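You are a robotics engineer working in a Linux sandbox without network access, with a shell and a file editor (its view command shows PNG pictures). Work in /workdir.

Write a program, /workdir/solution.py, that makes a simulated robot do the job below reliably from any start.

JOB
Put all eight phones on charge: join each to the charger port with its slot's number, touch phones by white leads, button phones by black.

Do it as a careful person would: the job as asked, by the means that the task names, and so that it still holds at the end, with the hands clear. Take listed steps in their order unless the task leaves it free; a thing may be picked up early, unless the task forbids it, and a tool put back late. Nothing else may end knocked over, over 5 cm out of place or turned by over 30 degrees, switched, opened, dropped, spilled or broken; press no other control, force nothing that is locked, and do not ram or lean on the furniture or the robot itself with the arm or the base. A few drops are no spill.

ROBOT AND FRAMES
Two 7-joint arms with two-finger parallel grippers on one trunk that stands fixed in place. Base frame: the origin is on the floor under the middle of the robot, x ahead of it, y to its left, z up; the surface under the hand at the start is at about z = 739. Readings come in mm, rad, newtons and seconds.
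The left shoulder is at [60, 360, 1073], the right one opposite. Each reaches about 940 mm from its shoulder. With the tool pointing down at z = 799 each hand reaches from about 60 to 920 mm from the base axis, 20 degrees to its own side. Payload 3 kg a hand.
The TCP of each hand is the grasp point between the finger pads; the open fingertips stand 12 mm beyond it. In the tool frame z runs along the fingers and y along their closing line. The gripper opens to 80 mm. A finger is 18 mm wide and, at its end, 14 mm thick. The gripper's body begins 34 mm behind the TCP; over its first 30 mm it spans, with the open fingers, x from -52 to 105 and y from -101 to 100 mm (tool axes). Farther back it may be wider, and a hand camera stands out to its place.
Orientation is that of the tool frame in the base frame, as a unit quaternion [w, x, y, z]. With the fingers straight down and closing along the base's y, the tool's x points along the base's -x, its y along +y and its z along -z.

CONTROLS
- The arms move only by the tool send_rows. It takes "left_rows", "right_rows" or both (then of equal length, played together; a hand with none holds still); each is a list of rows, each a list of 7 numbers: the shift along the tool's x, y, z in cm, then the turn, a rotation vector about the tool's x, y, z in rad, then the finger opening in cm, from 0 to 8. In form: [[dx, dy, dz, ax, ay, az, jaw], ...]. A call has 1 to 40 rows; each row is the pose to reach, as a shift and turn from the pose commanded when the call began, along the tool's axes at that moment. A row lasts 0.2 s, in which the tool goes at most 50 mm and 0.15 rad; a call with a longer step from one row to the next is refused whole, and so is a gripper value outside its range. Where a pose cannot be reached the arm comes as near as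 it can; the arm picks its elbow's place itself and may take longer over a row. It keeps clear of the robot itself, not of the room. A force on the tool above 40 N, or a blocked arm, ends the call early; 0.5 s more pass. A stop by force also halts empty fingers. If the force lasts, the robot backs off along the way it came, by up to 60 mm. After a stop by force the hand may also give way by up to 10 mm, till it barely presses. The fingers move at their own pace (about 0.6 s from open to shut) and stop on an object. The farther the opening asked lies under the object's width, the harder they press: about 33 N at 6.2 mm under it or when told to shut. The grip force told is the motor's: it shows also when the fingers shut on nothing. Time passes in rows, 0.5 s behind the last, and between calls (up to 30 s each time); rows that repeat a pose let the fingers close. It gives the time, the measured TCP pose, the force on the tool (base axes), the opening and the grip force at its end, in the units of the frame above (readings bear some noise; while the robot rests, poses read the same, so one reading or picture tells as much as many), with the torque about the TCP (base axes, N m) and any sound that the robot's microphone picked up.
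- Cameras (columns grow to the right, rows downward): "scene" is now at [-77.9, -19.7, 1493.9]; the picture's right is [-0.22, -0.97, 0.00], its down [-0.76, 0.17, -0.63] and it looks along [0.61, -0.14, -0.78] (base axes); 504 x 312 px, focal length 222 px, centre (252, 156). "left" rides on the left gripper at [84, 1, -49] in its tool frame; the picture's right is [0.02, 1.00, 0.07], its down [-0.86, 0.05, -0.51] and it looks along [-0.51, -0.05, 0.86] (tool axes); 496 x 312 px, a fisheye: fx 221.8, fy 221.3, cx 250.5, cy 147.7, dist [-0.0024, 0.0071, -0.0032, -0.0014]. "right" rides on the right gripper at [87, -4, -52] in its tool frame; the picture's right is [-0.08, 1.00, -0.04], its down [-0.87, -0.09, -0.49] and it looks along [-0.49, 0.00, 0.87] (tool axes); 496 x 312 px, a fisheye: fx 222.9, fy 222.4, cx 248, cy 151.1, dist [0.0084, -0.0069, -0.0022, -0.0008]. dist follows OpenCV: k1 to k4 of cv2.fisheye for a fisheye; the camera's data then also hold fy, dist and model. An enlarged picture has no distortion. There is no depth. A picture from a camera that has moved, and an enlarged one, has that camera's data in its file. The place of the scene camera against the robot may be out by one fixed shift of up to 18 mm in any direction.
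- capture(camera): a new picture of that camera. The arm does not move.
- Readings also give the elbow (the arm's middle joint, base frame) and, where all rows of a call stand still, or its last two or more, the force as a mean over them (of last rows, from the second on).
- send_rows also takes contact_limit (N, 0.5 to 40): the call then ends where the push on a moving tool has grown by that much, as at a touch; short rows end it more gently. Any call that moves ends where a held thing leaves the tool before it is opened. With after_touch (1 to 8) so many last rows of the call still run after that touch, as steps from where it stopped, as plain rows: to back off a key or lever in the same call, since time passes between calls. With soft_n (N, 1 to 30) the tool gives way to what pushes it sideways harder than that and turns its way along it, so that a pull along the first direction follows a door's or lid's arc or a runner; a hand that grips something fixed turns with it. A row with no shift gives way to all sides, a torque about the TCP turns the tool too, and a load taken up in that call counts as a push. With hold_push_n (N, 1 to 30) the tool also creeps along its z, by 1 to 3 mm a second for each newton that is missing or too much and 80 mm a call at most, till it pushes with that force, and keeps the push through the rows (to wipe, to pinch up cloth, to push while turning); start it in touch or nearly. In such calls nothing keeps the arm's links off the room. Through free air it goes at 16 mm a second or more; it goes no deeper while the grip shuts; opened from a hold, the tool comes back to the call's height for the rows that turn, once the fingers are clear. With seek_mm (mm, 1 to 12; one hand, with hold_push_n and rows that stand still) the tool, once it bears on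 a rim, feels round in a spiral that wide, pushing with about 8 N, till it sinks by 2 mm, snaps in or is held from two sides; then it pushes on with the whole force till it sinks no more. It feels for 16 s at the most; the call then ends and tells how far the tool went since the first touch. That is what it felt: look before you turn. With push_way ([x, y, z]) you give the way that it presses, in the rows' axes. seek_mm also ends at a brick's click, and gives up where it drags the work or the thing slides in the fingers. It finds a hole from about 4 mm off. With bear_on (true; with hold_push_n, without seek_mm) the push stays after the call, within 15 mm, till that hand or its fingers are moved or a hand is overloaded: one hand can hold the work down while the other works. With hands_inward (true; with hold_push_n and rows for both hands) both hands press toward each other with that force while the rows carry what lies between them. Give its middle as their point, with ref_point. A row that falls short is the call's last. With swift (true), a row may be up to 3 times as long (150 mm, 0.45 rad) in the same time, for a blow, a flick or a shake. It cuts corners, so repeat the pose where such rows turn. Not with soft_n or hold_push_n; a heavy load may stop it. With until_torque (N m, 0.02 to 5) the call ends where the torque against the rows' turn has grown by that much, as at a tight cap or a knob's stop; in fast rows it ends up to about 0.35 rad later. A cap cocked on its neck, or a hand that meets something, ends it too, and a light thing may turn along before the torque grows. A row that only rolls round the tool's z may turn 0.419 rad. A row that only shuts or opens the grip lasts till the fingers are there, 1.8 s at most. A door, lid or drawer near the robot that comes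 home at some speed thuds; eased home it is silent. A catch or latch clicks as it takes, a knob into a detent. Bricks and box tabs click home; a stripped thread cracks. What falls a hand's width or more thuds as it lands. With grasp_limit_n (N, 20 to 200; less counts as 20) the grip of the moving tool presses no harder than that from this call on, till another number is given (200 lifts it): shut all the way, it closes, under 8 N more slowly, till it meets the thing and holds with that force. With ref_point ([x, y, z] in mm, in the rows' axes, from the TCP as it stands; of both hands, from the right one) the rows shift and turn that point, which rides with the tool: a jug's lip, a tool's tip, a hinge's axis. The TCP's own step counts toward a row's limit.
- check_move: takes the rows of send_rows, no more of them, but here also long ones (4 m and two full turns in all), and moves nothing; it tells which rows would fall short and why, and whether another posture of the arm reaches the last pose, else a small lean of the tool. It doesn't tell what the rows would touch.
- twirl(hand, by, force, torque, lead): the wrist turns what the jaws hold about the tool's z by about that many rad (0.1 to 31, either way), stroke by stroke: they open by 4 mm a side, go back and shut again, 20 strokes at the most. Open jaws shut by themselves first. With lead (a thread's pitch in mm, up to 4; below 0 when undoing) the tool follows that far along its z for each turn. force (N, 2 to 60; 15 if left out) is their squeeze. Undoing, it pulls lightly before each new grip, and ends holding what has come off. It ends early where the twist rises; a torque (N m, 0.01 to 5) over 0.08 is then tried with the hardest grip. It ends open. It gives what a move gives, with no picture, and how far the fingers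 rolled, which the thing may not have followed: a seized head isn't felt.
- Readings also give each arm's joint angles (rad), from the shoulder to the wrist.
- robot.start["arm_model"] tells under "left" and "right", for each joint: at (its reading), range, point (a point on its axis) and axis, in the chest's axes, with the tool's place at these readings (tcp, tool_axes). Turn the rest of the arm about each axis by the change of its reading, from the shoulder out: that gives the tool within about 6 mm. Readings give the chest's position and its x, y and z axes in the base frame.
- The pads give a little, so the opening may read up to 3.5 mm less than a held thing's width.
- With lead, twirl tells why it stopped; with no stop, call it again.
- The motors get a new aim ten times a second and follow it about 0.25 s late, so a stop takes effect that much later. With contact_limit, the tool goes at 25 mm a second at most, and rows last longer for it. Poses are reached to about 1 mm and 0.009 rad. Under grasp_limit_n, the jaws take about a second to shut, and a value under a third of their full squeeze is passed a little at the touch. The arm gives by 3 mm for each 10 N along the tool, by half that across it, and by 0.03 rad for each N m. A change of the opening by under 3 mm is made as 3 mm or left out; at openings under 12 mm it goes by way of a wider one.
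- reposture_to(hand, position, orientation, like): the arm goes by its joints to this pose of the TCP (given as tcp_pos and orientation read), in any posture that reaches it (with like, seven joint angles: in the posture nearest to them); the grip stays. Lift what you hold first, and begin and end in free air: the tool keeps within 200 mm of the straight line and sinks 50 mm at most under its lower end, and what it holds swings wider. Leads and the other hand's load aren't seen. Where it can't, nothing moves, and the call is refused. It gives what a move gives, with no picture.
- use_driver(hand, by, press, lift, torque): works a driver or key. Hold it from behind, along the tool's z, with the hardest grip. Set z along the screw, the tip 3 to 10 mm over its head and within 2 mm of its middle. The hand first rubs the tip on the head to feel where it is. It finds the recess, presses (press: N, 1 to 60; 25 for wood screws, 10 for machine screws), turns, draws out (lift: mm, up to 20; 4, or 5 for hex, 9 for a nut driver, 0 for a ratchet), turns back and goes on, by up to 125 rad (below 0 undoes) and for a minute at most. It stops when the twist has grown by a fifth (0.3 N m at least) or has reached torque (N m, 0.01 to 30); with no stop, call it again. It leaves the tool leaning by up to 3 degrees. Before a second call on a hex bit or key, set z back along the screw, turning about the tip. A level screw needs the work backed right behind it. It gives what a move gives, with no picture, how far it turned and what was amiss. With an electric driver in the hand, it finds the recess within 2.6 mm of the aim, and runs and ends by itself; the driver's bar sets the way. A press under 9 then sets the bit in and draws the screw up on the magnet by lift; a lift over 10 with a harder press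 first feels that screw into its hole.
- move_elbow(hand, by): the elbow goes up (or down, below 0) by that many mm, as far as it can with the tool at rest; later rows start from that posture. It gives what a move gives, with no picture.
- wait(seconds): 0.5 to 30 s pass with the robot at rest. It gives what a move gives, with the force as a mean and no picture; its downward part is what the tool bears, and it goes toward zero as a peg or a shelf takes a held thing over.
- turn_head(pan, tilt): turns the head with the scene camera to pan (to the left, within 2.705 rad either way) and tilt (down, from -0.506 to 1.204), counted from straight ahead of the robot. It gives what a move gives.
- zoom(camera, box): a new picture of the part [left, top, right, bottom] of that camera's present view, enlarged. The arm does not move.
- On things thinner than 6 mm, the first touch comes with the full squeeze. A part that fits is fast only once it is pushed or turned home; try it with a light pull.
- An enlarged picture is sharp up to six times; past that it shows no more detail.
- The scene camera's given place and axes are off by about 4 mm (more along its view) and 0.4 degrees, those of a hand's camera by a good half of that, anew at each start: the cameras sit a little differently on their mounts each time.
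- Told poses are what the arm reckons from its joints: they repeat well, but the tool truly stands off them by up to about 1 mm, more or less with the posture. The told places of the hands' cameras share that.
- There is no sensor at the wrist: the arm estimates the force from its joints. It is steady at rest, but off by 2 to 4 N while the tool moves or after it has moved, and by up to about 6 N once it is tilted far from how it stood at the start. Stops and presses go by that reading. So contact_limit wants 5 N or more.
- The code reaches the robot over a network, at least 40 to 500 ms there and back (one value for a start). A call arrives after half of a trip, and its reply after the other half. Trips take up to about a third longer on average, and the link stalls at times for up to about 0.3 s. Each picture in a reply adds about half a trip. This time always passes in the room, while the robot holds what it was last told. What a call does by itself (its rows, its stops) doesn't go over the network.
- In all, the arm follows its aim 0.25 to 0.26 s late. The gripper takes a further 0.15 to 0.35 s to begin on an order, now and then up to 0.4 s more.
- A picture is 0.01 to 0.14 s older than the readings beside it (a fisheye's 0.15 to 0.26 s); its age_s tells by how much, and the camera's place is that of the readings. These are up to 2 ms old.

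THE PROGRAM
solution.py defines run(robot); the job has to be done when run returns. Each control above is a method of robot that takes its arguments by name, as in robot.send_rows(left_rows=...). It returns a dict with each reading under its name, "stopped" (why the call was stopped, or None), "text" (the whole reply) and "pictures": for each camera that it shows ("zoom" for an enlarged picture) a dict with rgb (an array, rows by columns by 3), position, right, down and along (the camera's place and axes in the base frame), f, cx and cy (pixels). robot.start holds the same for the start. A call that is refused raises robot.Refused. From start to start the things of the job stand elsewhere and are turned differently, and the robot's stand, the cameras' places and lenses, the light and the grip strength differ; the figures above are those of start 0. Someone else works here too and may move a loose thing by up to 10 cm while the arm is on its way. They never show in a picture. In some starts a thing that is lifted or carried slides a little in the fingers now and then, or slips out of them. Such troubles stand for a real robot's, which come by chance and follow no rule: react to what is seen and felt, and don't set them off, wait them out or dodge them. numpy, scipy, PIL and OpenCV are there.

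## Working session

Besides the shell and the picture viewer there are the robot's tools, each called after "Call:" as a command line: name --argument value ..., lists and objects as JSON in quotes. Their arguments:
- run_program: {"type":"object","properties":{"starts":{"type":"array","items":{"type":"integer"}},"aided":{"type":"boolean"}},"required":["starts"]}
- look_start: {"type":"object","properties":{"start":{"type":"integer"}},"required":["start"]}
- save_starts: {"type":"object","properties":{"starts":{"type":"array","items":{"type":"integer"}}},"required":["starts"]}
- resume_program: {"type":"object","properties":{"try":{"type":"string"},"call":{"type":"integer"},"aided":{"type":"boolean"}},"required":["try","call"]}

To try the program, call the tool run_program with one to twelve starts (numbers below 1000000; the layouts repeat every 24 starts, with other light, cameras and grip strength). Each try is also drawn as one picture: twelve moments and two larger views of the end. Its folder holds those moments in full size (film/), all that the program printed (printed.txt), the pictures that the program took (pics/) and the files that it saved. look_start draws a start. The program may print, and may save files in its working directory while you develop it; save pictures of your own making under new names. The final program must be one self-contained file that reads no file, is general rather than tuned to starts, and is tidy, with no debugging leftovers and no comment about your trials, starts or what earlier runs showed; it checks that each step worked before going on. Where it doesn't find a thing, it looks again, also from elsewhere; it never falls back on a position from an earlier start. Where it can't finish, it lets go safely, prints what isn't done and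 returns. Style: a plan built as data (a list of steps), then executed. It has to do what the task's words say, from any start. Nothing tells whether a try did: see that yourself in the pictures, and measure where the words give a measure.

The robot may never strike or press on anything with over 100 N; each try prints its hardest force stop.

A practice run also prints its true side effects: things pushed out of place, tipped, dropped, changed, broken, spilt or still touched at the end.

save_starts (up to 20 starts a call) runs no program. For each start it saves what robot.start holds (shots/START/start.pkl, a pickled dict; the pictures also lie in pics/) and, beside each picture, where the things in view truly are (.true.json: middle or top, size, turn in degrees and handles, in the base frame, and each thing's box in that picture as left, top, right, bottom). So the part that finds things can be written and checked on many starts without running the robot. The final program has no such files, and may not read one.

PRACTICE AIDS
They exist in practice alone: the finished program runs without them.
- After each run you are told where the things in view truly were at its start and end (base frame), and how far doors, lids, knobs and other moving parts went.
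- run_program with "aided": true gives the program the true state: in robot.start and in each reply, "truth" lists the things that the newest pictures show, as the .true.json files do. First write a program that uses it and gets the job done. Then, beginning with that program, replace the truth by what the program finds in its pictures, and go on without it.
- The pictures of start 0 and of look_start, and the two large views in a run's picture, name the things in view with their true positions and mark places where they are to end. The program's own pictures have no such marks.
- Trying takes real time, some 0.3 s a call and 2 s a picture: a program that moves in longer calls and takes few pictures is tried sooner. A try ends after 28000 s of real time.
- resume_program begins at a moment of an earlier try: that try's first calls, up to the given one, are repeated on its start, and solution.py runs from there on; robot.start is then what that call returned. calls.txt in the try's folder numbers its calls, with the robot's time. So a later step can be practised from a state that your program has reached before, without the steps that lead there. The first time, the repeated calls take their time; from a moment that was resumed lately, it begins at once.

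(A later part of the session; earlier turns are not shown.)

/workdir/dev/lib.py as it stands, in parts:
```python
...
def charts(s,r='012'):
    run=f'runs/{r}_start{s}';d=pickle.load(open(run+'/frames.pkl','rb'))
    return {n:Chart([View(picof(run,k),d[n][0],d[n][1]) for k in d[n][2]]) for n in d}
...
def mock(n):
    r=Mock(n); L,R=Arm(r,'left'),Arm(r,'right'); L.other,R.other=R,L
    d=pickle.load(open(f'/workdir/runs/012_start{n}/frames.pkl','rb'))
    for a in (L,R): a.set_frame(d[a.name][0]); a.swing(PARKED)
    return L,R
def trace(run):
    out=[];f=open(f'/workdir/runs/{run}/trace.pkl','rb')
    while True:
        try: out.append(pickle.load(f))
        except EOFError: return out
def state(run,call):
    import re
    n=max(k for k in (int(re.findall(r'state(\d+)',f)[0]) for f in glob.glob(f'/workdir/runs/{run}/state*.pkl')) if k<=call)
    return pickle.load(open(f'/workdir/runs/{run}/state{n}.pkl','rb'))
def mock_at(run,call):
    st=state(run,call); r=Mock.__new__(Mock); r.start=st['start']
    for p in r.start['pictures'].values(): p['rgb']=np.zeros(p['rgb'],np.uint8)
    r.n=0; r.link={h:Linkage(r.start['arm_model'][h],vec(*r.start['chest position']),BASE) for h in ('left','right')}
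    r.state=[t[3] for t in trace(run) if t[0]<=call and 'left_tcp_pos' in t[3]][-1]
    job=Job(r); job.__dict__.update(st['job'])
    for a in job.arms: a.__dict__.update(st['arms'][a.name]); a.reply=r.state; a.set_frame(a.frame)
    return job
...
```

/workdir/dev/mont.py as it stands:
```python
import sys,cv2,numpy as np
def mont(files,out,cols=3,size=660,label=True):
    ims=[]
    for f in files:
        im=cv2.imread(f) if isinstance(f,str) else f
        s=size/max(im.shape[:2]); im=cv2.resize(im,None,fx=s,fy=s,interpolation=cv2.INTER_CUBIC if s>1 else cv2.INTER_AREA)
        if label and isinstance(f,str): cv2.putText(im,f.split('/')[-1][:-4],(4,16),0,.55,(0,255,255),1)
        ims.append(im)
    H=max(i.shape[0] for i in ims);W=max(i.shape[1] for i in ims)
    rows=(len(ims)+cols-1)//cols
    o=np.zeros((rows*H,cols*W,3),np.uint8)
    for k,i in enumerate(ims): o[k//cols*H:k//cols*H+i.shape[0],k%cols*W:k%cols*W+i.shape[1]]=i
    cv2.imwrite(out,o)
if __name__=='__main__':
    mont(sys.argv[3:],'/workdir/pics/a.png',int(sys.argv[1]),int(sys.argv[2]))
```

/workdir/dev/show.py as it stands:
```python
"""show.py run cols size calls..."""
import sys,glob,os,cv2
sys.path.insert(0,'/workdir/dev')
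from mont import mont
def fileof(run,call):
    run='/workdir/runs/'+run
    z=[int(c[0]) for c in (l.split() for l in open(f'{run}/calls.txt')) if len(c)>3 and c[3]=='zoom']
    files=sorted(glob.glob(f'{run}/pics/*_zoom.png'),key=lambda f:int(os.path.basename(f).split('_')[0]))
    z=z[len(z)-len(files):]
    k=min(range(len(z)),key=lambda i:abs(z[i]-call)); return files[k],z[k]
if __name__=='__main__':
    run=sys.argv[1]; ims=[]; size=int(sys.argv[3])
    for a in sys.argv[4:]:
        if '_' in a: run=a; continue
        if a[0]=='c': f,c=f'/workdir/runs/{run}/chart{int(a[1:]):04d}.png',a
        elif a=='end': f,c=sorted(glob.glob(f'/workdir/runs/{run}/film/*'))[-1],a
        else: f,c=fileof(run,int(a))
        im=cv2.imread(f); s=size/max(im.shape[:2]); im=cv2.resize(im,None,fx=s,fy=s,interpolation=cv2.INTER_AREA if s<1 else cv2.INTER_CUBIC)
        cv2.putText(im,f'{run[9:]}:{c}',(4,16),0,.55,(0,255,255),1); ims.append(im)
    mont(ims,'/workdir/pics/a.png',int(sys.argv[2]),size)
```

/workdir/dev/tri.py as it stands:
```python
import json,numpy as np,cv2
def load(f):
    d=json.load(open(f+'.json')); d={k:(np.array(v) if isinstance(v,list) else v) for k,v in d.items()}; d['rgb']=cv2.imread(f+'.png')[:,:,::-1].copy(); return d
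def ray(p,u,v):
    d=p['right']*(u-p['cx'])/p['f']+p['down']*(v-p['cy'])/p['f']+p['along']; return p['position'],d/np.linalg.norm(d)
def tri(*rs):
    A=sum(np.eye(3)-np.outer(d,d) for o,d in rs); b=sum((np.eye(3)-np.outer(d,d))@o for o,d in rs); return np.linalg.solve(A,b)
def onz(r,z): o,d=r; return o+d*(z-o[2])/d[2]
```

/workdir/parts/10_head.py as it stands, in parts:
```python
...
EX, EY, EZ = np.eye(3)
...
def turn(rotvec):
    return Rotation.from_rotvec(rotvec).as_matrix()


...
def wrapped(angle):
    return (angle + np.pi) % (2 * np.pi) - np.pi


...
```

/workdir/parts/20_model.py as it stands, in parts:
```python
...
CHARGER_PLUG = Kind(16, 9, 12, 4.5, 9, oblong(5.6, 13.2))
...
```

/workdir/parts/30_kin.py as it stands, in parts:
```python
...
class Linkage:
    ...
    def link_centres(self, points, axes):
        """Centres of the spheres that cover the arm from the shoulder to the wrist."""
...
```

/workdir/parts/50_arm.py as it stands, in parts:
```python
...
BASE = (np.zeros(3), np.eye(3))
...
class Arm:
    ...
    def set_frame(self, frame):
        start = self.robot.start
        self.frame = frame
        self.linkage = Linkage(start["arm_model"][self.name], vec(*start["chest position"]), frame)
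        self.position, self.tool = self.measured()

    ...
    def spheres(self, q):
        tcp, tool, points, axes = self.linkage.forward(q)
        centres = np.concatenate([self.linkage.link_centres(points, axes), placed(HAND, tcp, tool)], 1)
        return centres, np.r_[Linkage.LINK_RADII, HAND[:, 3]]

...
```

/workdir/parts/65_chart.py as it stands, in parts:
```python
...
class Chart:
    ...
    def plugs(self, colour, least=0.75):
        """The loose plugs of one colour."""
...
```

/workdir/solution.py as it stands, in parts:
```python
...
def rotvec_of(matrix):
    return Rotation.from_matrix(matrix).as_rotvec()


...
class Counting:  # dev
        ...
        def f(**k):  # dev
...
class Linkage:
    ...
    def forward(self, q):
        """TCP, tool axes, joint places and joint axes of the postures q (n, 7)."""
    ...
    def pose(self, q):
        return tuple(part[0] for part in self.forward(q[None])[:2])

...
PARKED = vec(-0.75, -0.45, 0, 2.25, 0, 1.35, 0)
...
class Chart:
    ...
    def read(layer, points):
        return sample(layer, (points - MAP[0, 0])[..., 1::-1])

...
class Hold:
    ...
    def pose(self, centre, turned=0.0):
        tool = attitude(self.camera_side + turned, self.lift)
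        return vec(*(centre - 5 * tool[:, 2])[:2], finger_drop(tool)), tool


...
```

View /workdir/pics/a.png

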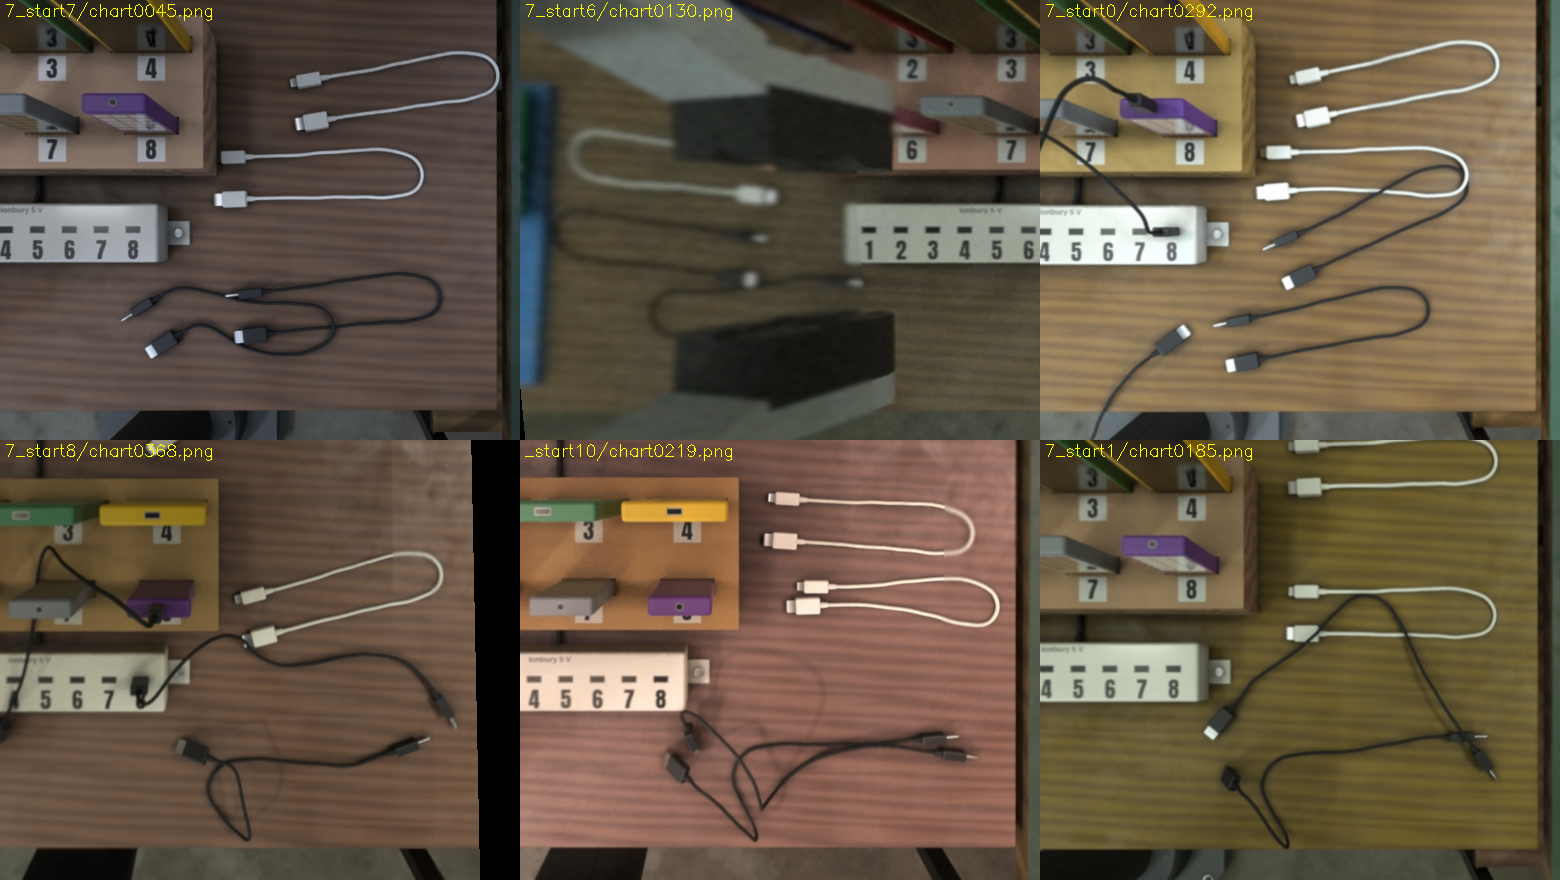

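```bash
cd /workdir && cat > /tmp/t.py <<'E'
exec(open('/workdir/dev/lib.py').read())
for t in trace('017_start6'):
    if t[0] in (69,71): print([l for l in t[3]['text'].split('\n') if not l.startswith(('left_','right_','chest','head','clock'))])
for t in trace('017_start4'):
    if t[0] in (156,157): print(t[1],np.round(t[2].get('right_rows',[[0]*7]),2)[-6:,3:6].tolist(), t[3].get('right_joint angles'))
for s in range(12):
    st=state(f'017_start{s}',45); f=st['arms']['right']['frame']; g=st['arms']['left']['frame']
    print(s,f[0].round(0),round(np.degrees(rotvec_of(f[1])[2]),1),(g[0]-f[0]).round(1), st['arms']['right']['mount_error'][:3].round(1),st['arms']['left']['mount_error'][:3].round(1))
j=mock_at('017_start6',60); L=j.arms[1].linkage; print(L.low,L.high); print(L.forward(PARKED[None])[2][0]@j.arms[1].frame[1].T+j.arms[1].frame[0], j.arms[0].linkage.pose(PARKED)[0]+j.arms[0].frame[0])
E
python /tmp/t.py; grep -h "^def " runs/013_start3/solution.py runs/014_start3/solution.py | sort -u | cut -c5-40 | tr '\n' ' ' | cut -c1-1800; ls runs | cut -c1-3 | uniq | tr '\n' ' '; grep -l "seek_mm" runs/*/calls.txt runs/*/solution.py dev/* 2>/dev/null | head -3
```

```text
['left hand out of reach, approached as far as the arm can: row 18 (row 18: the arm would meet the other arm; short by 10.0 mm and 0.017 rad)', "left joints allow a turn about the tool's z of: [3.316, -0.175]"]
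['left hand out of reach, approached as far as the arm can: row 2 (row 2: the arm would meet the other arm; short by 18.0 mm and 0.035 rad)', "left joints allow a turn about the tool's z of: [3.316, -0.349]"]
reposture_to [[0, 0, 0]] [-1.613, -0.99, 1.538, 2.735, 1.29, 1.056, 0.565]
check_move [[-0.0, 0.0, -2.14], [-0.0, 0.0, -2.68], [0.0, -0.0, 3.07], [0.0, -0.0, 3.07], [0.0, -0.0, 3.07], [0.0, -0.0, 3.07]] None
0 [ 457. -218.  740.] -6.1 [ 0.5  1.9 -0. ] [-0.6  0.4 -1.9] [-0.6 -1.  -0.3]
1 [ 450. -283.  748.] 3.3 [ 1.7 -1.1 -3. ] [-1.9 -3.  -3.6] [-0.1 -4.5  4.1]
2 [462.   4. 744.] 6.7 [ 0.6  0.7 -1.3] [ 2.8  0.7 -1.5] [-1.3 -1.4  5.7]
3 [505. -78. 738.] -3.9 [0.3 0.4 1.3] [-1.1 -0.8  2.9] [-1.8  1.7  0.4]
4 [ 531. -161.  750.] -3.7 [-0.4 -1.5 -1.5] [ 1.4 -0.6  1.6] [-1.5 -1.3 -0.4]
5 [ 427. -154.  740.] -5.8 [ 0.6  0.7 -1.2] [ 1.1 -0.1 -2.8] [ 0.8 -2.8  0.1]
6 [469. -76. 749.] -2.5 [ 0.9  0.1 -0.1] [-0.5 -0.9 -3.3] [-0.6 -1.5 -0.1]
7 [ 444. -112.  734.] -6.0 [-0.   1.4 -0.2] [ 0.2  1.3 -0.8] [-2.3 -0.6 -6.1]
8 [464. -41. 745.] 0.4 [-0.3 -0.9  0.6] [ 1.  -2.5 -2.2] [ 0.9  2.1 -1.7]
9 [482. -78. 744.] 5.3 [ 0.1 -1.1  0.7] [1.1 0.3 2.9] [-2.  -1.5 -3.7]
10 [481. -52. 738.] 1.2 [-0.3  0.  -0.4] [ 3.7  1.6 -1.5] [ 1.1 -3.   4.3]
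11 [532. -70. 739.] 5.9 [0.4 0.3 0.5] [ 0.7  2.  -1.6] [-2.1  0.8  1.8]
[-2.86 -1.73 -2.86  0.1  -2.86 -0.58 -3.65] [2.86 1.73 2.86 2.92 2.86 3.12 2.08]
[[  60.1  -360.   1072.9 ]
 [  60.1  -360.   1072.9 ]
 [ -40.51 -266.31 1357.41]
 [  13.91 -316.97 1393.36]
 [ 301.26 -584.66 1386.42]
 [ 301.26 -584.66 1386.42]
 [ 364.93 -644.03 1278.68]] [ 331.12  637.75 1178.72]
attitude(camera_side, lift): box_gap(centres, radii, boxes): calibrate(arm): carry_poses(plug, places): carrying(plug, mouth, approaches): charger_pattern(step): check_grip(arm, width): choose(arms, variants, boxes=FIXTURE circle(diameter): clear_spot(chart, cord, spots, wante close_on(arm, width): do(arms,plug,mouth,side,port): find_rim(views, place, rim, reach, r find_station(robot, arms): finger_drop(tool): fit_outline(views, outline, limits,  fit_plug(view, kind, pose, limits): fit_plug(view, kind, pose, limits, l fit_station(arm, pictures, reach): grasp_pose(plug): grid(*axes): hand_spheres(): heading(angle): hidden(points, eye, boxes): holds_on(chart, plug, cord): in_steps(poses, shift, twist): keep(name, thing):  # dev laying_out(hold, lane, far_end, spot let_go(arm, kind, aside): look_closer(arm, plug): match_charger(view, around, reach, y measure_held(arm, kind, held): move_lead(arms, plug, holds, ways): nested(outer, inner): note(*a):  # dev oblong(depth, width): pick(arm, plug): placed(spheres, position, axes): plug_edges(kind): plug_edges(kind, length): plug_in(arm, plug, poses, mouth, asi plug_pattern(kind): poised(mouth, kind, held, depth=0.0) push_test(arm,mouth,kind,held): raised(pose, height): relative(pose, hand): ring(corners): rotvec_of(matrix): run(robot): sample(image, pixels): seat(arm, mouth, kind, held): shifting(hold, lane, spot): sight_station(arm): span(half, step): survey(arm): survey(arm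, side): touch_bench(arm, pose): turn(rotvec): unit(v): vec(*values): wrapped(angle): 
002 003 004 005 006 007 008 010 011 012 013 014 015 016 017 
```

```bash
cd /workdir && cat > /tmp/t.py <<'E'
exec(open('/workdir/dev/lib.py').read())
for t in trace('017_start6'):
    if t[0] in (66,67,69): print(t[0],t[1],t[3].get('right_joint angles'),t[3].get('left_tcp_pos'))
def lagof(run,a,b,h):
    tr=trace(run); fr=state(run,a)['arms'][h]['frame']; P=None; base=None
    for c,n,k,r in tr:
        if n=='reposture_to' and k['hand']==h: P=np.array(k['position']); T=Rotation.from_quat(np.roll(k['orientation'],-1)).as_matrix()
        if n=='send_rows' and h+'_rows' in k:
            w=np.array(k[h+'_rows'][-1]); P=P+T@w[:3]*10; T=T@turn(w[3:6])
            M=np.array(r[h+'_tcp_pos']); R=Rotation.from_quat(np.roll(r[h+'_orientation'],-1)).as_matrix()
            if a<=c<=b:
                base=P if base is None else base
                print(c,((P-base)@fr[1]).round(1),((M-P)@fr[1]).round(1),np.degrees(rotvec_of(R@T.T)@fr[1]).round(1),np.round(r[h+'_contact_force'])[2])
            if r['stopped']: P,T=M,R
lagof('017_start8',291,330,'left'); print(); lagof('017_start0',160,186,'right')
E
python /tmp/t.py
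```

```text
66 reposture_to [-0.764, -0.452, 0.01, 2.251, 0.005, 1.347, -0.005] [364.0, 642.3, 1178.4]
67 reposture_to [-0.764, -0.452, 0.012, 2.251, 0.005, 1.347, -0.005] [352.4, 69.6, 1188.9]
69 send_rows [-0.764, -0.452, 0.01, 2.251, 0.005, 1.347, -0.005] [348.2, -155.6, 941.3]
291 [0. 0. 0.] [-0.5  1.   0.7] [ 0.3 -0.1  0.4] -1.0
292 [ 0.  -2.5  0.5] [-1.1  0.6  0.2] [ 0.3 -0.1  0.3] -0.0
293 [ 1.1 -3.1  0.5] [-0.8  0.7  0.3] [ 0.3 -0.1  0.3] -1.0
294 [ 1.1 -3.1 -8. ] [-1.1  0.8  5.4] [ 0.1 -0.4  0.5] 13.0
295 [ 1.1 -3.1 -2.6] [-0.6  0.7  0.4] [ 0.3 -0.1  0.3] 0.0
297 [ 1.1 -3.4  0.7] [-0.3  0.8 -0.1] [ 0.4 -0.1  0.4] -1.0
298 [ 2.6 -3.4  0.5] [-1.3  0.5  0.8] [ 0.3 -0.   0.3] 0.0
299 [ 2.6 -3.4 -8. ] [-1.3  0.6  5.3] [ 0.3 -0.4  0.5] 13.0
300 [ 2.6 -3.4 -2.7] [-0.6  0.8  0.4] [ 0.3 -0.   0.3] 0.0
302 [ 2.6 -3.4  1.5] [-0.7  0.7  1. ] [ 0.3 -0.1  0.3] -1.0
303 [-0.4 -3.4  0.9] [-0.9  0.2  0.6] [ 0.3 -0.1  0.4] -0.0
304 [-0.4 -3.4 -7.6] [-1.6  0.2  3.2] [ 0.3 -0.1  0.5] 7.0
305 [ -0.4  -3.4 -10.1] [-1.7  0.5  5.4] [ 0.1 -0.2  0.5] 12.0
306 [ -0.4  -3.4 -12.6] [-1.7  0.6  7.8] [ 0.1 -0.4  0.6] 18.0
307 [ -0.4  -3.4 -15.1] [-1.8  0.6 10.3] [ 0.1 -0.5  0.6] 23.0
308 [ -0.4  -3.4 -17.6] [-1.7  0.4 12.5] [ 0.1 -0.6  0.5] 30.0
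309 [-0.4 -3.4 -5.1] [-1.4  0.3  0.1] [0.3 0.1 0.3] -2.0
311 [-0.4 -3.4  3.2] [-0.5  0.8  1.2] [ 0.3 -0.1  0.3] -0.0
312 [ 4.1 -3.4  0.4] [-1.2  0.4  0.5] [ 0.3 -0.   0.3] 1.0
313 [ 4.1 -3.4 -8.1] [-1.   0.6  5.6] [ 0.1 -0.5  0.5] 14.0
314 [ 4.1 -3.4 -2.5] [-0.9  0.6 -0. ] [ 0.3 -0.1  0.3] 2.0
316 [ 4.1 -3.6  0.8] [-1.1  0.8  0.3] [ 0.3 -0.1  0.3] 0.0
317 [-1.9 -3.6  0.4] [-1.   0.4  0.6] [ 0.3 -0.1  0.3] -1.0
318 [-1.9 -3.6 -8.1] [-0.8  0.5  3.3] [ 0.1 -0.2  0.5] 7.0
319 [ -1.9  -3.6 -10.6] [-0.9  0.7  5.4] [ 0.1 -0.5  0.6] 14.0
320 [ -1.9  -3.6 -13.1] [-0.9  0.7  7.9] [ 0.1 -0.5  0.7] 18.0
321 [ -1.9  -3.6 -15.6] [-1.   0.7 10.3] [ 0.  -0.6  0.5] 26.0
322 [ -1.9  -3.6 -18.1] [-1.   0.7 12.8] [-0.  -0.7  0.5] 31.0
323 [-1.9 -3.6 -5.3] [-0.8  0.7  0.1] [ 0.3 -0.1  0.4] 2.0
325 [-1.9 -3.5  3.9] [-0.6  0.2  0.7] [ 0.3 -0.1  0.3] -0.0
326 [ 1.1 -2.2  0.6] [-1.4 -0.1  0.7] [ 0.3 -0.1  0.3] 0.0
327 [ 1.1 -2.2 -7.9] [-1.  -0.2  5. ] [ 0.1 -0.4  0.5] 10.0
328 [ 1.1 -2.2 -2.9] [-1.1  0.3  0.8] [ 0.3 -0.   0.3] -0.0
330 [ 1.1 -1.9  0.7] [-0.9 -0.2  0.7] [ 0.3 -0.1  0.3] -1.0

162 [0. 0. 0.] [1.1 0.1 0.2] [0.  0.1 0.1] 1.0
163 [-1.1 -0.1  0. ] [ 1.3  0.3 -1.2] [0.  0.1 0.1] 1.0
164 [-1.1 -0.1 -8.5] [0.9 0.2 5.2] [ 0.  -0.2  0.1] 20.0
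165 [-1.1 -0.1 -3.3] [0.7 0.3 0. ] [-0.   0.1  0.2] 5.0
167 [-1.1  0.9  0.6] [ 0.9  0.2 -0.9] [0.  0.1 0.1] -0.0
168 [ 0.4  0.9 -0.1] [ 1.5  0.2 -0.3] [-0.   0.1  0.2] 1.0
169 [ 0.4  0.9 -8.6] [1.2 0.  5.3] [ 0.1 -0.2  0. ] 20.0
170 [ 0.4  0.9 -3.3] [1.1 0.1 0. ] [0.  0.1 0.1] 5.0
172 [0.4 1.  0.6] [ 0.8  0.  -0.6] [-0.   0.1  0.2] 1.0
173 [-2.6  1.  -0.1] [ 1.3  0.2 -0.5] [0.  0.1 0.1] 1.0
174 [-2.6  1.  -8.6] [0.6 0.4 5.7] [ 0.  -0.2  0.1] 20.0
175 [-2.6  1.  -2.9] [1.1 0.3 0. ] [0.  0.1 0.1] 5.0
177 [-2.6  0.7  1. ] [ 1.1  0.3 -0.8] [0.  0.1 0.1] 0.0
178 [1.9 0.7 0.3] [ 1.4  0.3 -0.7] [-0.   0.1  0.2] 1.0
179 [ 1.9  0.7 -8.2] [1.1 0.2 4.9] [ 0.  -0.2  0.1] 20.0
180 [ 1.9  0.7 -3.3] [1.2 0.2 0. ] [0.  0.1 0.1] 6.0
182 [1.9 1.1 0.9] [ 1.4  0.5 -1.2] [-0.   0.1  0.2] 0.0
183 [-4.1  1.1  0. ] [ 1.6  0.3 -0.6] [0.  0.1 0.1] 1.0
184 [-4.1  1.1 -8.5] [ 1.4  0.4 -0.4] [-0.   0.1  0.2] 2.0
185 [ -4.1   1.1 -11. ] [ 1.   0.7 -0.7] [-0.   0.1  0.2] 2.0
186 [ -4.1   1.1 -13.5] [ 1.2  0.5 -0.9] [0.  0.3 0.1] 1.0
```

```bash
cd /workdir && p(){ awk -F'[][ ]+' -v a=$2 -v b=$3 '$2>=a && $2<=b' runs/$1/log.txt | grep -E "$4" | tr -s ' ' | cut -c1-140; echo; }; p 017_start8 246 312 "move_lead|takeable|touch|closed|fit"; p 017_start2 236 303 "move_lead|takeable|touch|closed|fit"; python dev/show.py 017_start8 4 380 280 285 287 310 017_start2 271 276 278 302
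```

```text
[252 386s] move_lead right black 16 [ -52.9 -158.95 4.5 ] 46.00 hold 0 0 0 to [ -70. -155. 12.]
[257 400s] fit 257 16 0.47 [-0.15 -0.38 -0. ] [0. 0. 1.04]
[259 404s] touch 0.58 [0. 0.2 0.1]
[261 406s] closed 16.00 15.10 29.6
[273 429s] takeable? 16 [ -62.9 -136.95 4.5 ] 46.00 litter 0
[280 445s] fit 280 16 0.48 [ 0.64 -0.53 0. ] [ 0. -0. 5.06]
[282 448s] touch -0.24 [ 0.59 -1.21 0.1 ]
[284 451s] closed 16 15.50 29.5
[285 451s] fit 285 16 0.63 [ 0.72 -0.22 -2.24] [-0. 5.26 -0.38]
[285 451s] fit 285 16 0.58 [ 1.13 -0.34 -0. ] [ 0. 0. -0.03]
[290 459s] fit 290 16 0.66 [ 0.21 0.07 -1.66] [ 0. 5.83 -0.49]
[290 459s] fit 290 16 0.57 [ 0.51 -0.04 -0. ] [ 0. -0. -0.16]
[296 466s] fit 296 16 0.56 [-0.72 -0.23 -2.98] [ 0. 11.46 -0.35]
[296 466s] fit 296 16 0.53 [ 0.02 -0.32 0. ] [-0. -0. -0.07]
[301 471s] fit 301 16 0.64 [ 0.17 0.05 -0.99] [-0. 3.32 -0.07]
[301 471s] fit 301 16 0.58 [ 0.33 0.04 -0. ] [ 0. -0. -0.07]
[310 480s] fit 310 16 0.57 [-0.31 -0.09 1.11] [ 0. -3.14 -0.61]
[310 480s] fit 310 16 0.55 [-0.49 -0.08 -0. ] [-0. 0. -0.53]

[245 371s] move_lead right black 16 [ -61.82 -133.24 4.5 ] 78.00 hold 0 0 0 to [ -90. -180. 12.]
[250 384s] fit 250 16 0.43 [-0.33 -0.48 0. ] [-0. -0. 0.62]
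[252 388s] touch -2.28 [-1.57 0.39 -0.6 ]
[254 390s] closed 16.00 15.20 26.6
[266 412s] takeable? 16 [ -91.09 -168.03 4.5 ] 86.00 litter 0
[271 423s] fit 271 16 0.50 [-0.37 -1.85 0. ] [0. 0. 3.65]
[273 427s] touch -1.49 [ 2.88 -3.76 -0.6 ]
[275 430s] closed 16 15.50 26.8
[276 430s] fit 276 16 0.58 [-0.34 -0.12 -1.52] [-0. 11.39 0.16]
[276 430s] fit 276 16 0.49 [-0.43 -0.16 -0. ] [0. 0. 0.15]
[281 437s] fit 281 16 0.62 [-0.05 -0.42 -0.74] [0. 8.72 0.17]
[281 437s] fit 281 16 0.49 [-0.08 -0.47 0. ] [ 0. -0. 0.16]
[287 444s] fit 287 16 0.61 [-0.1 0.44 -1.01] [-0. 7.6 0.43]
[287 444s] fit 287 16 0.51 [ 0.26 0.43 -0. ] [-0. -0. 0.41]
[292 449s] fit 292 16 0.61 [-0.14 -0.32 0.23] [0. 2.92 0.17]
[292 449s] fit 292 16 0.57 [-0.09 -0.29 0. ] [ 0. -0. 0.34]
[300 457s] fit 300 16 0.53 [-0.2 0.37 -0.86] [-0. 9.42 0.67]
[300 457s] fit 300 16 0.45 [0.31 0.35 0. ] [0. 0. 0.6]
```

View /workdir/pics/a.png

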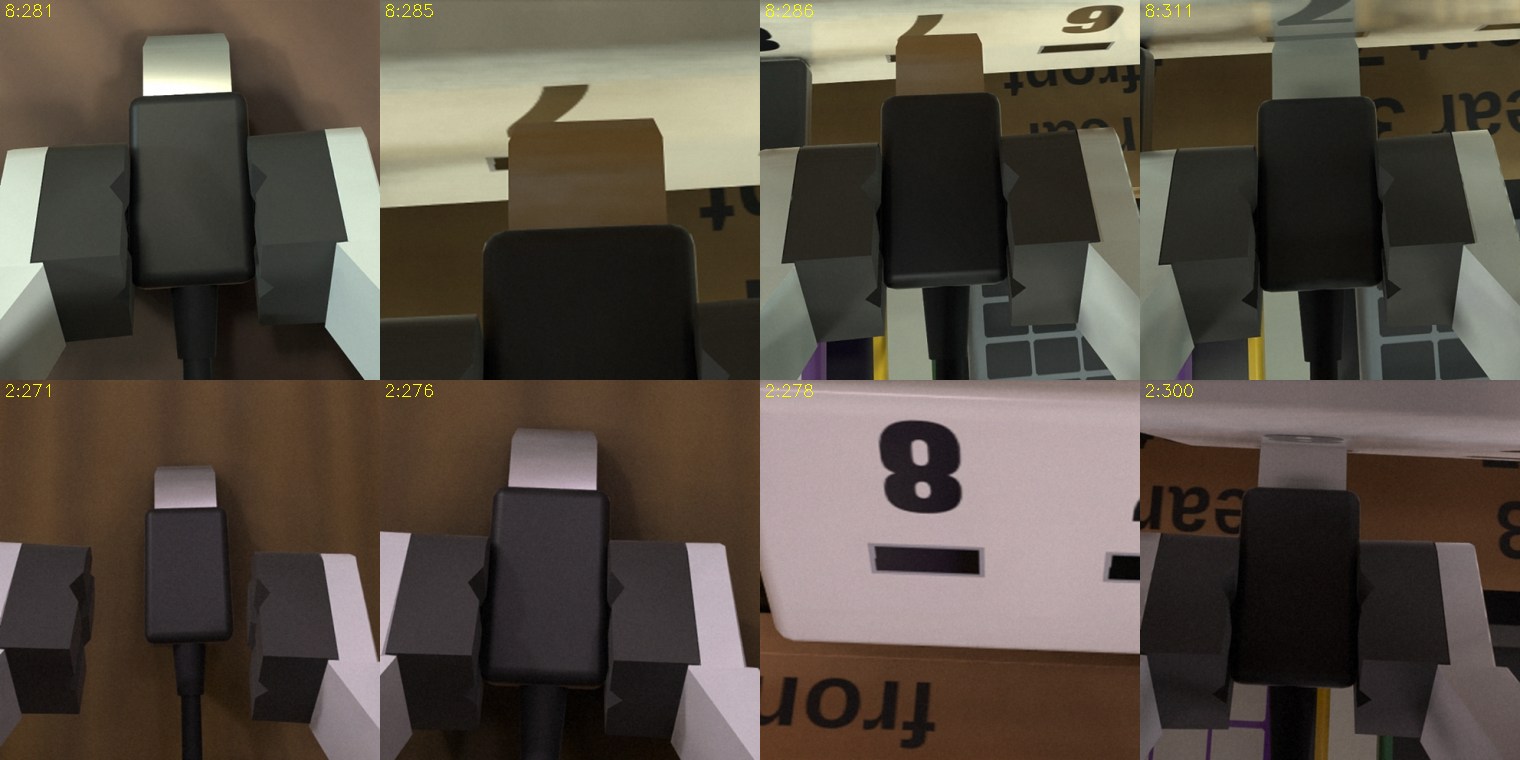

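```bash
cd /workdir && cat > /tmp/t.py <<'E'
exec(open('/workdir/dev/lib.py').read())
j=mock_at('017_start6',69); L,R=j.arms
for a in j.arms: a.set_frame(BASE)
for q in ([0.67,0.84,0.8,1.43,-0.91,1.91,-0.36],[0.51,1.18,1.25,1.35,-1.3,2.18,-0.27],[1.4,0.8,-0.28,1.35,-0.44,1.65,-0.69],[1.4,0.95,-0.3,1.3,-0.4,1.52,-0.74],[1.4,0.7,-0.21,1.52,-0.6,1.44,-0.8],[1.4,0.83,-0.21,1.47,-0.62,1.36,-0.81]):
    q=np.array([q]); c,r=L.spheres(q); d,s=R.spheres(PARKED[None])
    D=np.linalg.norm(c[0][:,None]-d[0],axis=-1)-r[:,None]-s; i,k=np.unravel_index(D.argmin(),D.shape)
    print(D.min().round(),i,k,c[0][i].round(),d[0][k].round(),'wrist',L.linkage.forward(q)[2][0][[3,5,6]].round().tolist())
print(open('runs/017_start6/calls.txt').read().split('\n')[66:70])
t=[t for t in trace('017_start6') if t[0]==69][0]; print(t[3]['text'])
E
python /tmp/t.py; ls runs/017_start6/film
```

```text
68.0 145 0 [ 287. -319. 1102.] [ 101. -316. 1073.] wrist [[238.0, 144.0, 1241.0], [287.0, -233.0, 1140.0], [323.0, -223.0, 1007.0]]
60.0 145 0 [ 280. -330. 1087.] [ 101. -316. 1073.] wrist [[285.0, 144.0, 1169.0], [290.0, -246.0, 1128.0], [319.0, -235.0, 993.0]]
80.0 11 0 [ 288. -249. 1105.] [ 101. -316. 1073.] wrist [[130.0, 86.0, 1236.0], [288.0, -249.0, 1105.0], [361.0, -234.0, 988.0]]
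87.0 11 0 [ 295. -253. 1028.] [ 101. -316. 1073.] wrist [[136.0, 66.0, 1193.0], [295.0, -253.0, 1028.0], [367.0, -245.0, 910.0]]
47.0 145 0 [ 267. -320. 1078.] [ 101. -316. 1073.] wrist [[122.0, 102.0, 1263.0], [259.0, -229.0, 1102.0], [336.0, -240.0, 987.0]]
52.0 145 0 [ 262. -329. 1013.] [ 101. -316. 1073.] wrist [[126.0, 79.0, 1227.0], [260.0, -238.0, 1038.0], [336.0, -251.0, 923.0]]
['67 149.7 s reposture_to', '68 155.7 s send_rows', '69 158.2 s send_rows', '70 159.7 s send_rows']
clock: 155.7
left_tcp_pos: [348.2, -155.6, 941.3]
left_orientation: [-0.227, 0.758, 0.516, 0.328]
left_contact_force: [2.3, -0.9, 1.5]
left_ft_torque: [0.01, 0.05, -0.4]
left_grip_width: 80.1
left_finger_force: 0.0
left_joint angles: [0.672, 0.836, 0.801, 1.429, -0.909, 1.913, -0.361]
left_elbow: [237.0, 144.0, 1242.1]
left hand out of reach, approached as far as the arm can: row 18 (row 18: the arm would meet the other arm; short by 10.0 mm and 0.017 rad)
right_tcp_pos: [364.4, -643.8, 1178.7]
right_orientation: [-0.002, 0.366, 0.931, 0.001]
right_contact_force: [2.3, 0.5, -0.4]
right_ft_torque: [-0.08, 0.2, -0.07]
right_grip_width: 27.9
right_finger_force: 0.2
right_joint angles: [-0.764, -0.452, 0.01, 2.251, 0.005, 1.347, -0.005]
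right_elbow: [14.9, -315.1, 1393.1]
left joints allow a turn about the tool's z of: [3.316, -0.175]
chest position: [0.2, -0.2, 1072.9]
chest axes: [[1.0, -0.0001, -0.0001], [0.0001, 1.0, 0.0001], [0.0001, -0.0001, 1.0]]
head pan, tilt: [-0.173, 0.873]
00_0s.png
01_19s.png
02_31s.png
03_52s.png
04_90s.png
05_113s.png
06_128s.png
07_156s.png
08_189s.png
09_224s.png
10_249s.png
11_312s.png
```

```bash
cd /workdir && cat > /tmp/t.py <<'E'
exec(open('/workdir/dev/lib.py').read())
import collections
odd=collections.Counter()
Q=[]
for run in sorted(glob.glob('runs/01[67]_start*')):
    run=run[5:]
    if not os.path.exists(f'runs/{run}/trace.pkl'): continue
    for c,n,k,r in trace(run):
        if n=='reposture_to':
            h=k['hand']; d=np.linalg.norm(np.array(r[h+'_tcp_pos'])-k['position']); dq=np.abs(np.array(r[h+'_joint angles'])-k['like']).max()
            if d>4 or dq>0.15: print(run,c,h,d.round(),np.round(k['like'],2),np.round(r[h+'_joint angles'],2))
        for l in r.get('text','').split('\n'):
            if not l.startswith(('left_','right_','chest','head','clock')) and 'joints allow' not in l and n!='zoom':
                import re; odd[n+' '+re.sub(r'[-\d.]+','#',l)[:170]]+=1
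for k,v in odd.items(): print(v,k)
for c,n,k,r in trace('017_start6'):
    if 123<=c<=126: print(c,n,k.get('hand',k.get('camera')),r.get('left_tcp_pos'),r.get('right_tcp_pos'),r.get('right_grip_width'))
E
python /tmp/t.py
```

```text
016_start3 468 left 1.0 [-0.38 -0.04  0.78  1.87  0.1   1.22 -0.61] [-0.09 -0.04  0.5   1.87  0.09  1.22 -0.6 ]
126 check_move every row is in reach
81 send_rows stopped in row # (right hand): the force on the tool changed by as much as was asked; the commanded pose now lies on the row's line, as far along as the tool got
1 check_move right hand would fall short: row #, # (row #: joint # at its end (# is at the shoulder); short by # mm and # rad; another posture of the arm reaches the last pose)
36 send_rows heard: snap
1 send_rows stops so far: #
1 send_rows stopped in row # (right hand): the arm was blocked (arm near the robot's body); the commanded pose is now the measured one
41 send_rows stopped in row # (left hand): the force on the tool changed by as much as was asked; the commanded pose now lies on the row's line, as far along as the tool got
1 reposture_to heard: thud
1 send_rows heard: pop
36 check_move right hand would fall short: row #, #, #, # (row #: joint # at its end (# is at the shoulder); short by # mm and # rad; another posture of the arm reaches the last pose)
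9 send_rows left hand out of reach, approached as far as the arm can: row # (row #: the arm would meet the other arm; short by # mm and # rad)
123 send_rows None [365.8, 642.5, 1178.2] [472.5, -280.8, 858.5] 23.4
124 reposture_to right [365.9, 642.4, 1178.2] [471.2, -277.2, 971.5] 23.4
125 reposture_to right [365.7, 642.5, 1178.2] [460.5, -290.5, 1138.9] 23.4
126 zoom right None None None
```

```bash
cd /workdir && ls -d runs/012_* | tr '\n' ' '; which gcc cc g++; cat > /tmp/t.py <<'E'
exec(open('/workdir/dev/lib.py').read())
out={}
for d in sorted(glob.glob('runs/012_start*'),key=lambda f:int(f.split('start')[1])):
    s=int(d.split('start')[1])
    try: cs=charts(s)
    except Exception as e: print(s,e); continue
    out[s]=[]
    for n,c in cs.items():
        for col in('black','white'):
            out[s]+=[(col,p.kind is CHARGER_PLUG,p.place,p.yaw) for p in c.plugs(col) if p.likeness>.81]
    print(s,' '.join(f"{c[0]}({p[0]:.0f},{p[1]:.0f},{np.degrees(wrapped(y)):.0f})" for c,k,p,y in out[s] if k))
pickle.dump(out,open('dev/plugs.pkl','wb'))
E
python /tmp/t.py
```

```text
runs/012_start1 runs/012_start10 runs/012_start11 runs/012_start12 runs/012_start2 runs/012_start3 runs/012_start4 runs/012_start5 runs/012_start6 runs/012_start7 runs/012_start8 runs/012_start9 1 b(-104,-113,92) b(-63,-244,116) w(182,-218,92) w(35,-215,90) b(-54,213,-102) b(-152,146,-100) w(36,180,-72) w(229,158,-62)
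2 b(-112,-198,98) b(-75,-300,92) w(33,-208,78) w(230,-87,114) b(-138,201,-92) b(-54,193,-84) w(139,246,-110) w(26,247,-106)
3 b(-65,-215,118) b(-129,-109,70) w(44,-252,96) w(214,-192,106) b(-114,114,-80) b(-30,245,-86) w(31,179,-86) w(107,245,-112)
4 b(-94,-164,68) b(-106,-297,88) w(27,-191,82) b(-135,216,-86) b(-25,195,-84) w(190,243,-72) w(52,267,-82)
5 b(-122,-194,114) b(-109,-300,94) w(39,-264,88) w(188,-209,100) b(-27,265,-68) b(-119,148,-92) w(22,213,-92)
6 b(-142,-228,80) b(-108,-111,84) w(33,-231,98) w(237,-230,92) b(-94,151,-96) b(-51,249,-100) w(34,231,-96)
7 b(-120,-116,122) b(-108,-202,98) w(30,-183,92) w(106,-265,100) b(-106,92,-86) b(-126,287,-98) w(166,243,-82) w(35,244,-94)
8 b(-152,-224,110) b(-110,-79,84) w(29,-213,104) w(223,-117,128) b(-87,195,-74) b(-137,114,-62) w(25,193,-98) w(177,244,-122)
9 b(-79,-188,68) b(-119,-69,78) w(36,-209,76) w(215,-239,112) b(-85,162,-86) b(-150,103,-90) w(38,191,-92) w(174,237,-98)
10 b(-138,-273,102) b(-52,-188,106) w(62,-236,92) w(129,-213,86) b(-100,127,-84) b(-145,237,-102) w(230,103,-118) w(25,238,-94)
11 b(-95,-156,88) b(-142,-263,124) w(195,-234,68) w(27,-258,96) b(-153,151,-104) b(-55,187,-88) w(25,230,-92) w(222,238,-120)
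12 b(-83,-207,102) b(-121,-129,100) w(35,-181,82) b(-138,203,-102) b(-69,261,-98) w(183,230,-92) w(23,232,-90)which: no gcc in (/usr/local/sbin:/usr/local/bin:/usr/sbin:/usr/bin:/sbin:/bin)
which: no cc in (/usr/local/sbin:/usr/local/bin:/usr/sbin:/usr/bin:/sbin:/bin)
which: no g++ in (/usr/local/sbin:/usr/local/bin:/usr/sbin:/usr/bin:/sbin:/bin)
```

```bash
cd /workdir && cp -r parts parts_017 && cat > /tmp/t.py <<'E'
exec(open('/workdir/dev/lib.py').read())
L,R=mock(3); 
for a in (L,R): a.set_frame(BASE)
lk=R.linkage
def g(q):
    _,_,p,a=lk.forward(np.array([q])); c=lk.link_centres(p,a)[0]; r=lk.LINK_RADII
    C,rr=R.spheres(np.array([q])); C=C[0]
    col=np.array([lk.points[0]-d*EZ for d in (0,80,160)])
    D=np.linalg.norm(C[8:,None]-np.vstack([c[:3],col]),axis=-1)-rr[8:,None]-np.r_[r[:3],[75]*3]
    return D[:4].min(0).round(),D[4:].min(0).round()
print('refused')
for q in ([0.96,-1.66,-1.57,2.91,-1.59,1.66,-0.93],[-1.45,1.55,1.74,2.86,-1.56,1.16,-1.77],[-2.06,1.05,1.63,2.85,-1.35,1.1,-1.8],[-2.04,1.42,1.59,2.84,-1.51,1.43,-1.76],[1.09,-1.08,-1.51,2.85,-1.36,1.12,-1.8]): print(q,*g(q))
print('reached')
Q=[]
for run in sorted(glob.glob('runs/01[67]_start*')):
    if not os.path.exists(f'{run}/trace.pkl'): continue
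    for c,n,k,r in trace(run[5:]):
        if 'right_joint angles' in r and r['right_joint angles'][3]>2.7: Q.append((n,r['right_joint angles'],'BLOCK' if 'blocked' in r['text'] else ''))
for kind in ('reposture_to','send_rows'):
    S=sorted([(min(g(q)[0].min(),g(q)[1].min()),q,b) for n,q,b in Q if n==kind]); last=[]
    for m,q,b in S:
        if b or (len(last)<7 and all(np.abs(np.array(q)-l).max()>.3 for l in last)): last.append(q); print(kind[:3],np.round(q,2),*g(q),b)
E
python /tmp/t.py
```

```text
refused
[0.96, -1.66, -1.57, 2.91, -1.59, 1.66, -0.93] [105. -14.  55.  40.  58. 107.] [196.  96. 215. 138. 120. 120.]
[-1.45, 1.55, 1.74, 2.86, -1.56, 1.16, -1.77] [  3. 119.  65.  55.  86. 139.] [139. 244. 257. 185. 213. 234.]
[-2.06, 1.05, 1.63, 2.85, -1.35, 1.1, -1.8] [  9. 125.  69.  61.  94. 134.] [146. 258. 265. 197. 191. 190.]
[-2.04, 1.42, 1.59, 2.84, -1.51, 1.43, -1.76] [  8. 126.  69.  62.  84. 132.] [146. 258. 258. 196. 192. 191.]
[1.09, -1.08, -1.51, 2.85, -1.36, 1.12, -1.8] [125.   8.  69.  61.  93. 134.] [258. 146. 265. 196. 191. 190.]
reached
rep [-1.42  1.34  1.58  2.77 -1.47  1.36 -2.03] [ 28. 146.  83.  82. 105. 151.] [166. 282. 284. 219. 217. 214.] 
rep [ 1.39  1.03 -1.96  2.77  1.01  1.99 -2.48] [233. 123. 205. 172. 205. 253.] [156.  43. 160.  93.  86. 115.] 
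rep [ 0.7  -0.42 -0.7   2.79 -1.3   0.22  1.13] [123.  60.  81.  80. 124. 169.] [231. 183. 233. 198. 226. 237.] 
rep [ 1.86  0.75 -2.06  2.7   0.53  1.61  0.65] [252. 146. 198. 193. 227. 275.] [162.  62. 199. 104. 110. 142.] 
rep [ 0.61 -0.9  -0.93  2.9  -0.68  1.06 -1.2 ] [130.  66.  89.  86. 142. 202.] [176.  93. 224. 126. 122. 143.] 
rep [ 1.86  1.07 -1.68  2.92  1.35  1.1   0.45] [187.  69. 183. 123. 136. 171.] [193.  98. 242. 138. 119. 120.] 
rep [-0.04 -1.1   0.92  2.81 -0.53  0.77 -1.58] [ 73. 184. 114. 122. 162. 212.] [147. 227. 261. 178. 218. 269.] 
sen [ 0.73 -0.56 -1.19  2.97 -0.98  0.64 -1.18] [ 97.   9.  57.  43.  72. 117.] [190. 103. 238. 138. 119. 120.] 
sen [ 1.02 -0.69 -1.41  2.88 -1.13  0.78 -1.92] [123.  14.  70.  62.  92. 133.] [256. 148. 256. 196. 192. 191.] 
sen [-2.59  0.19  2.2   2.96 -1.1   0.16  1.41] [15. 86. 54. 38. 52. 87.] [131. 202. 206. 157. 167. 155.] BLOCK
sen [-1.69  0.8   1.97  2.91 -1.07  0.45 -1.98] [ 18. 111.  66.  55.  98. 149.] [146. 239. 236. 185. 212. 232.] 
sen [-2.2   0.52  1.84  2.9  -0.96  0.62 -2.03] [ 23. 123.  72.  65.  93. 133.] [151. 254. 252. 196. 192. 191.] 
sen [ 1.99  0.89 -1.48  2.98  2.49  0.71 -1.69] [168.  52. 153. 105. 102. 126.] [128.  26. 166.  69.  74. 108.] 
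sen [ 1.2  -0.15 -1.49  2.93 -0.62  0.27 -2.24] [142.  36.  86.  82.  89. 117.] [260. 144. 240. 197. 196. 191.] 
```

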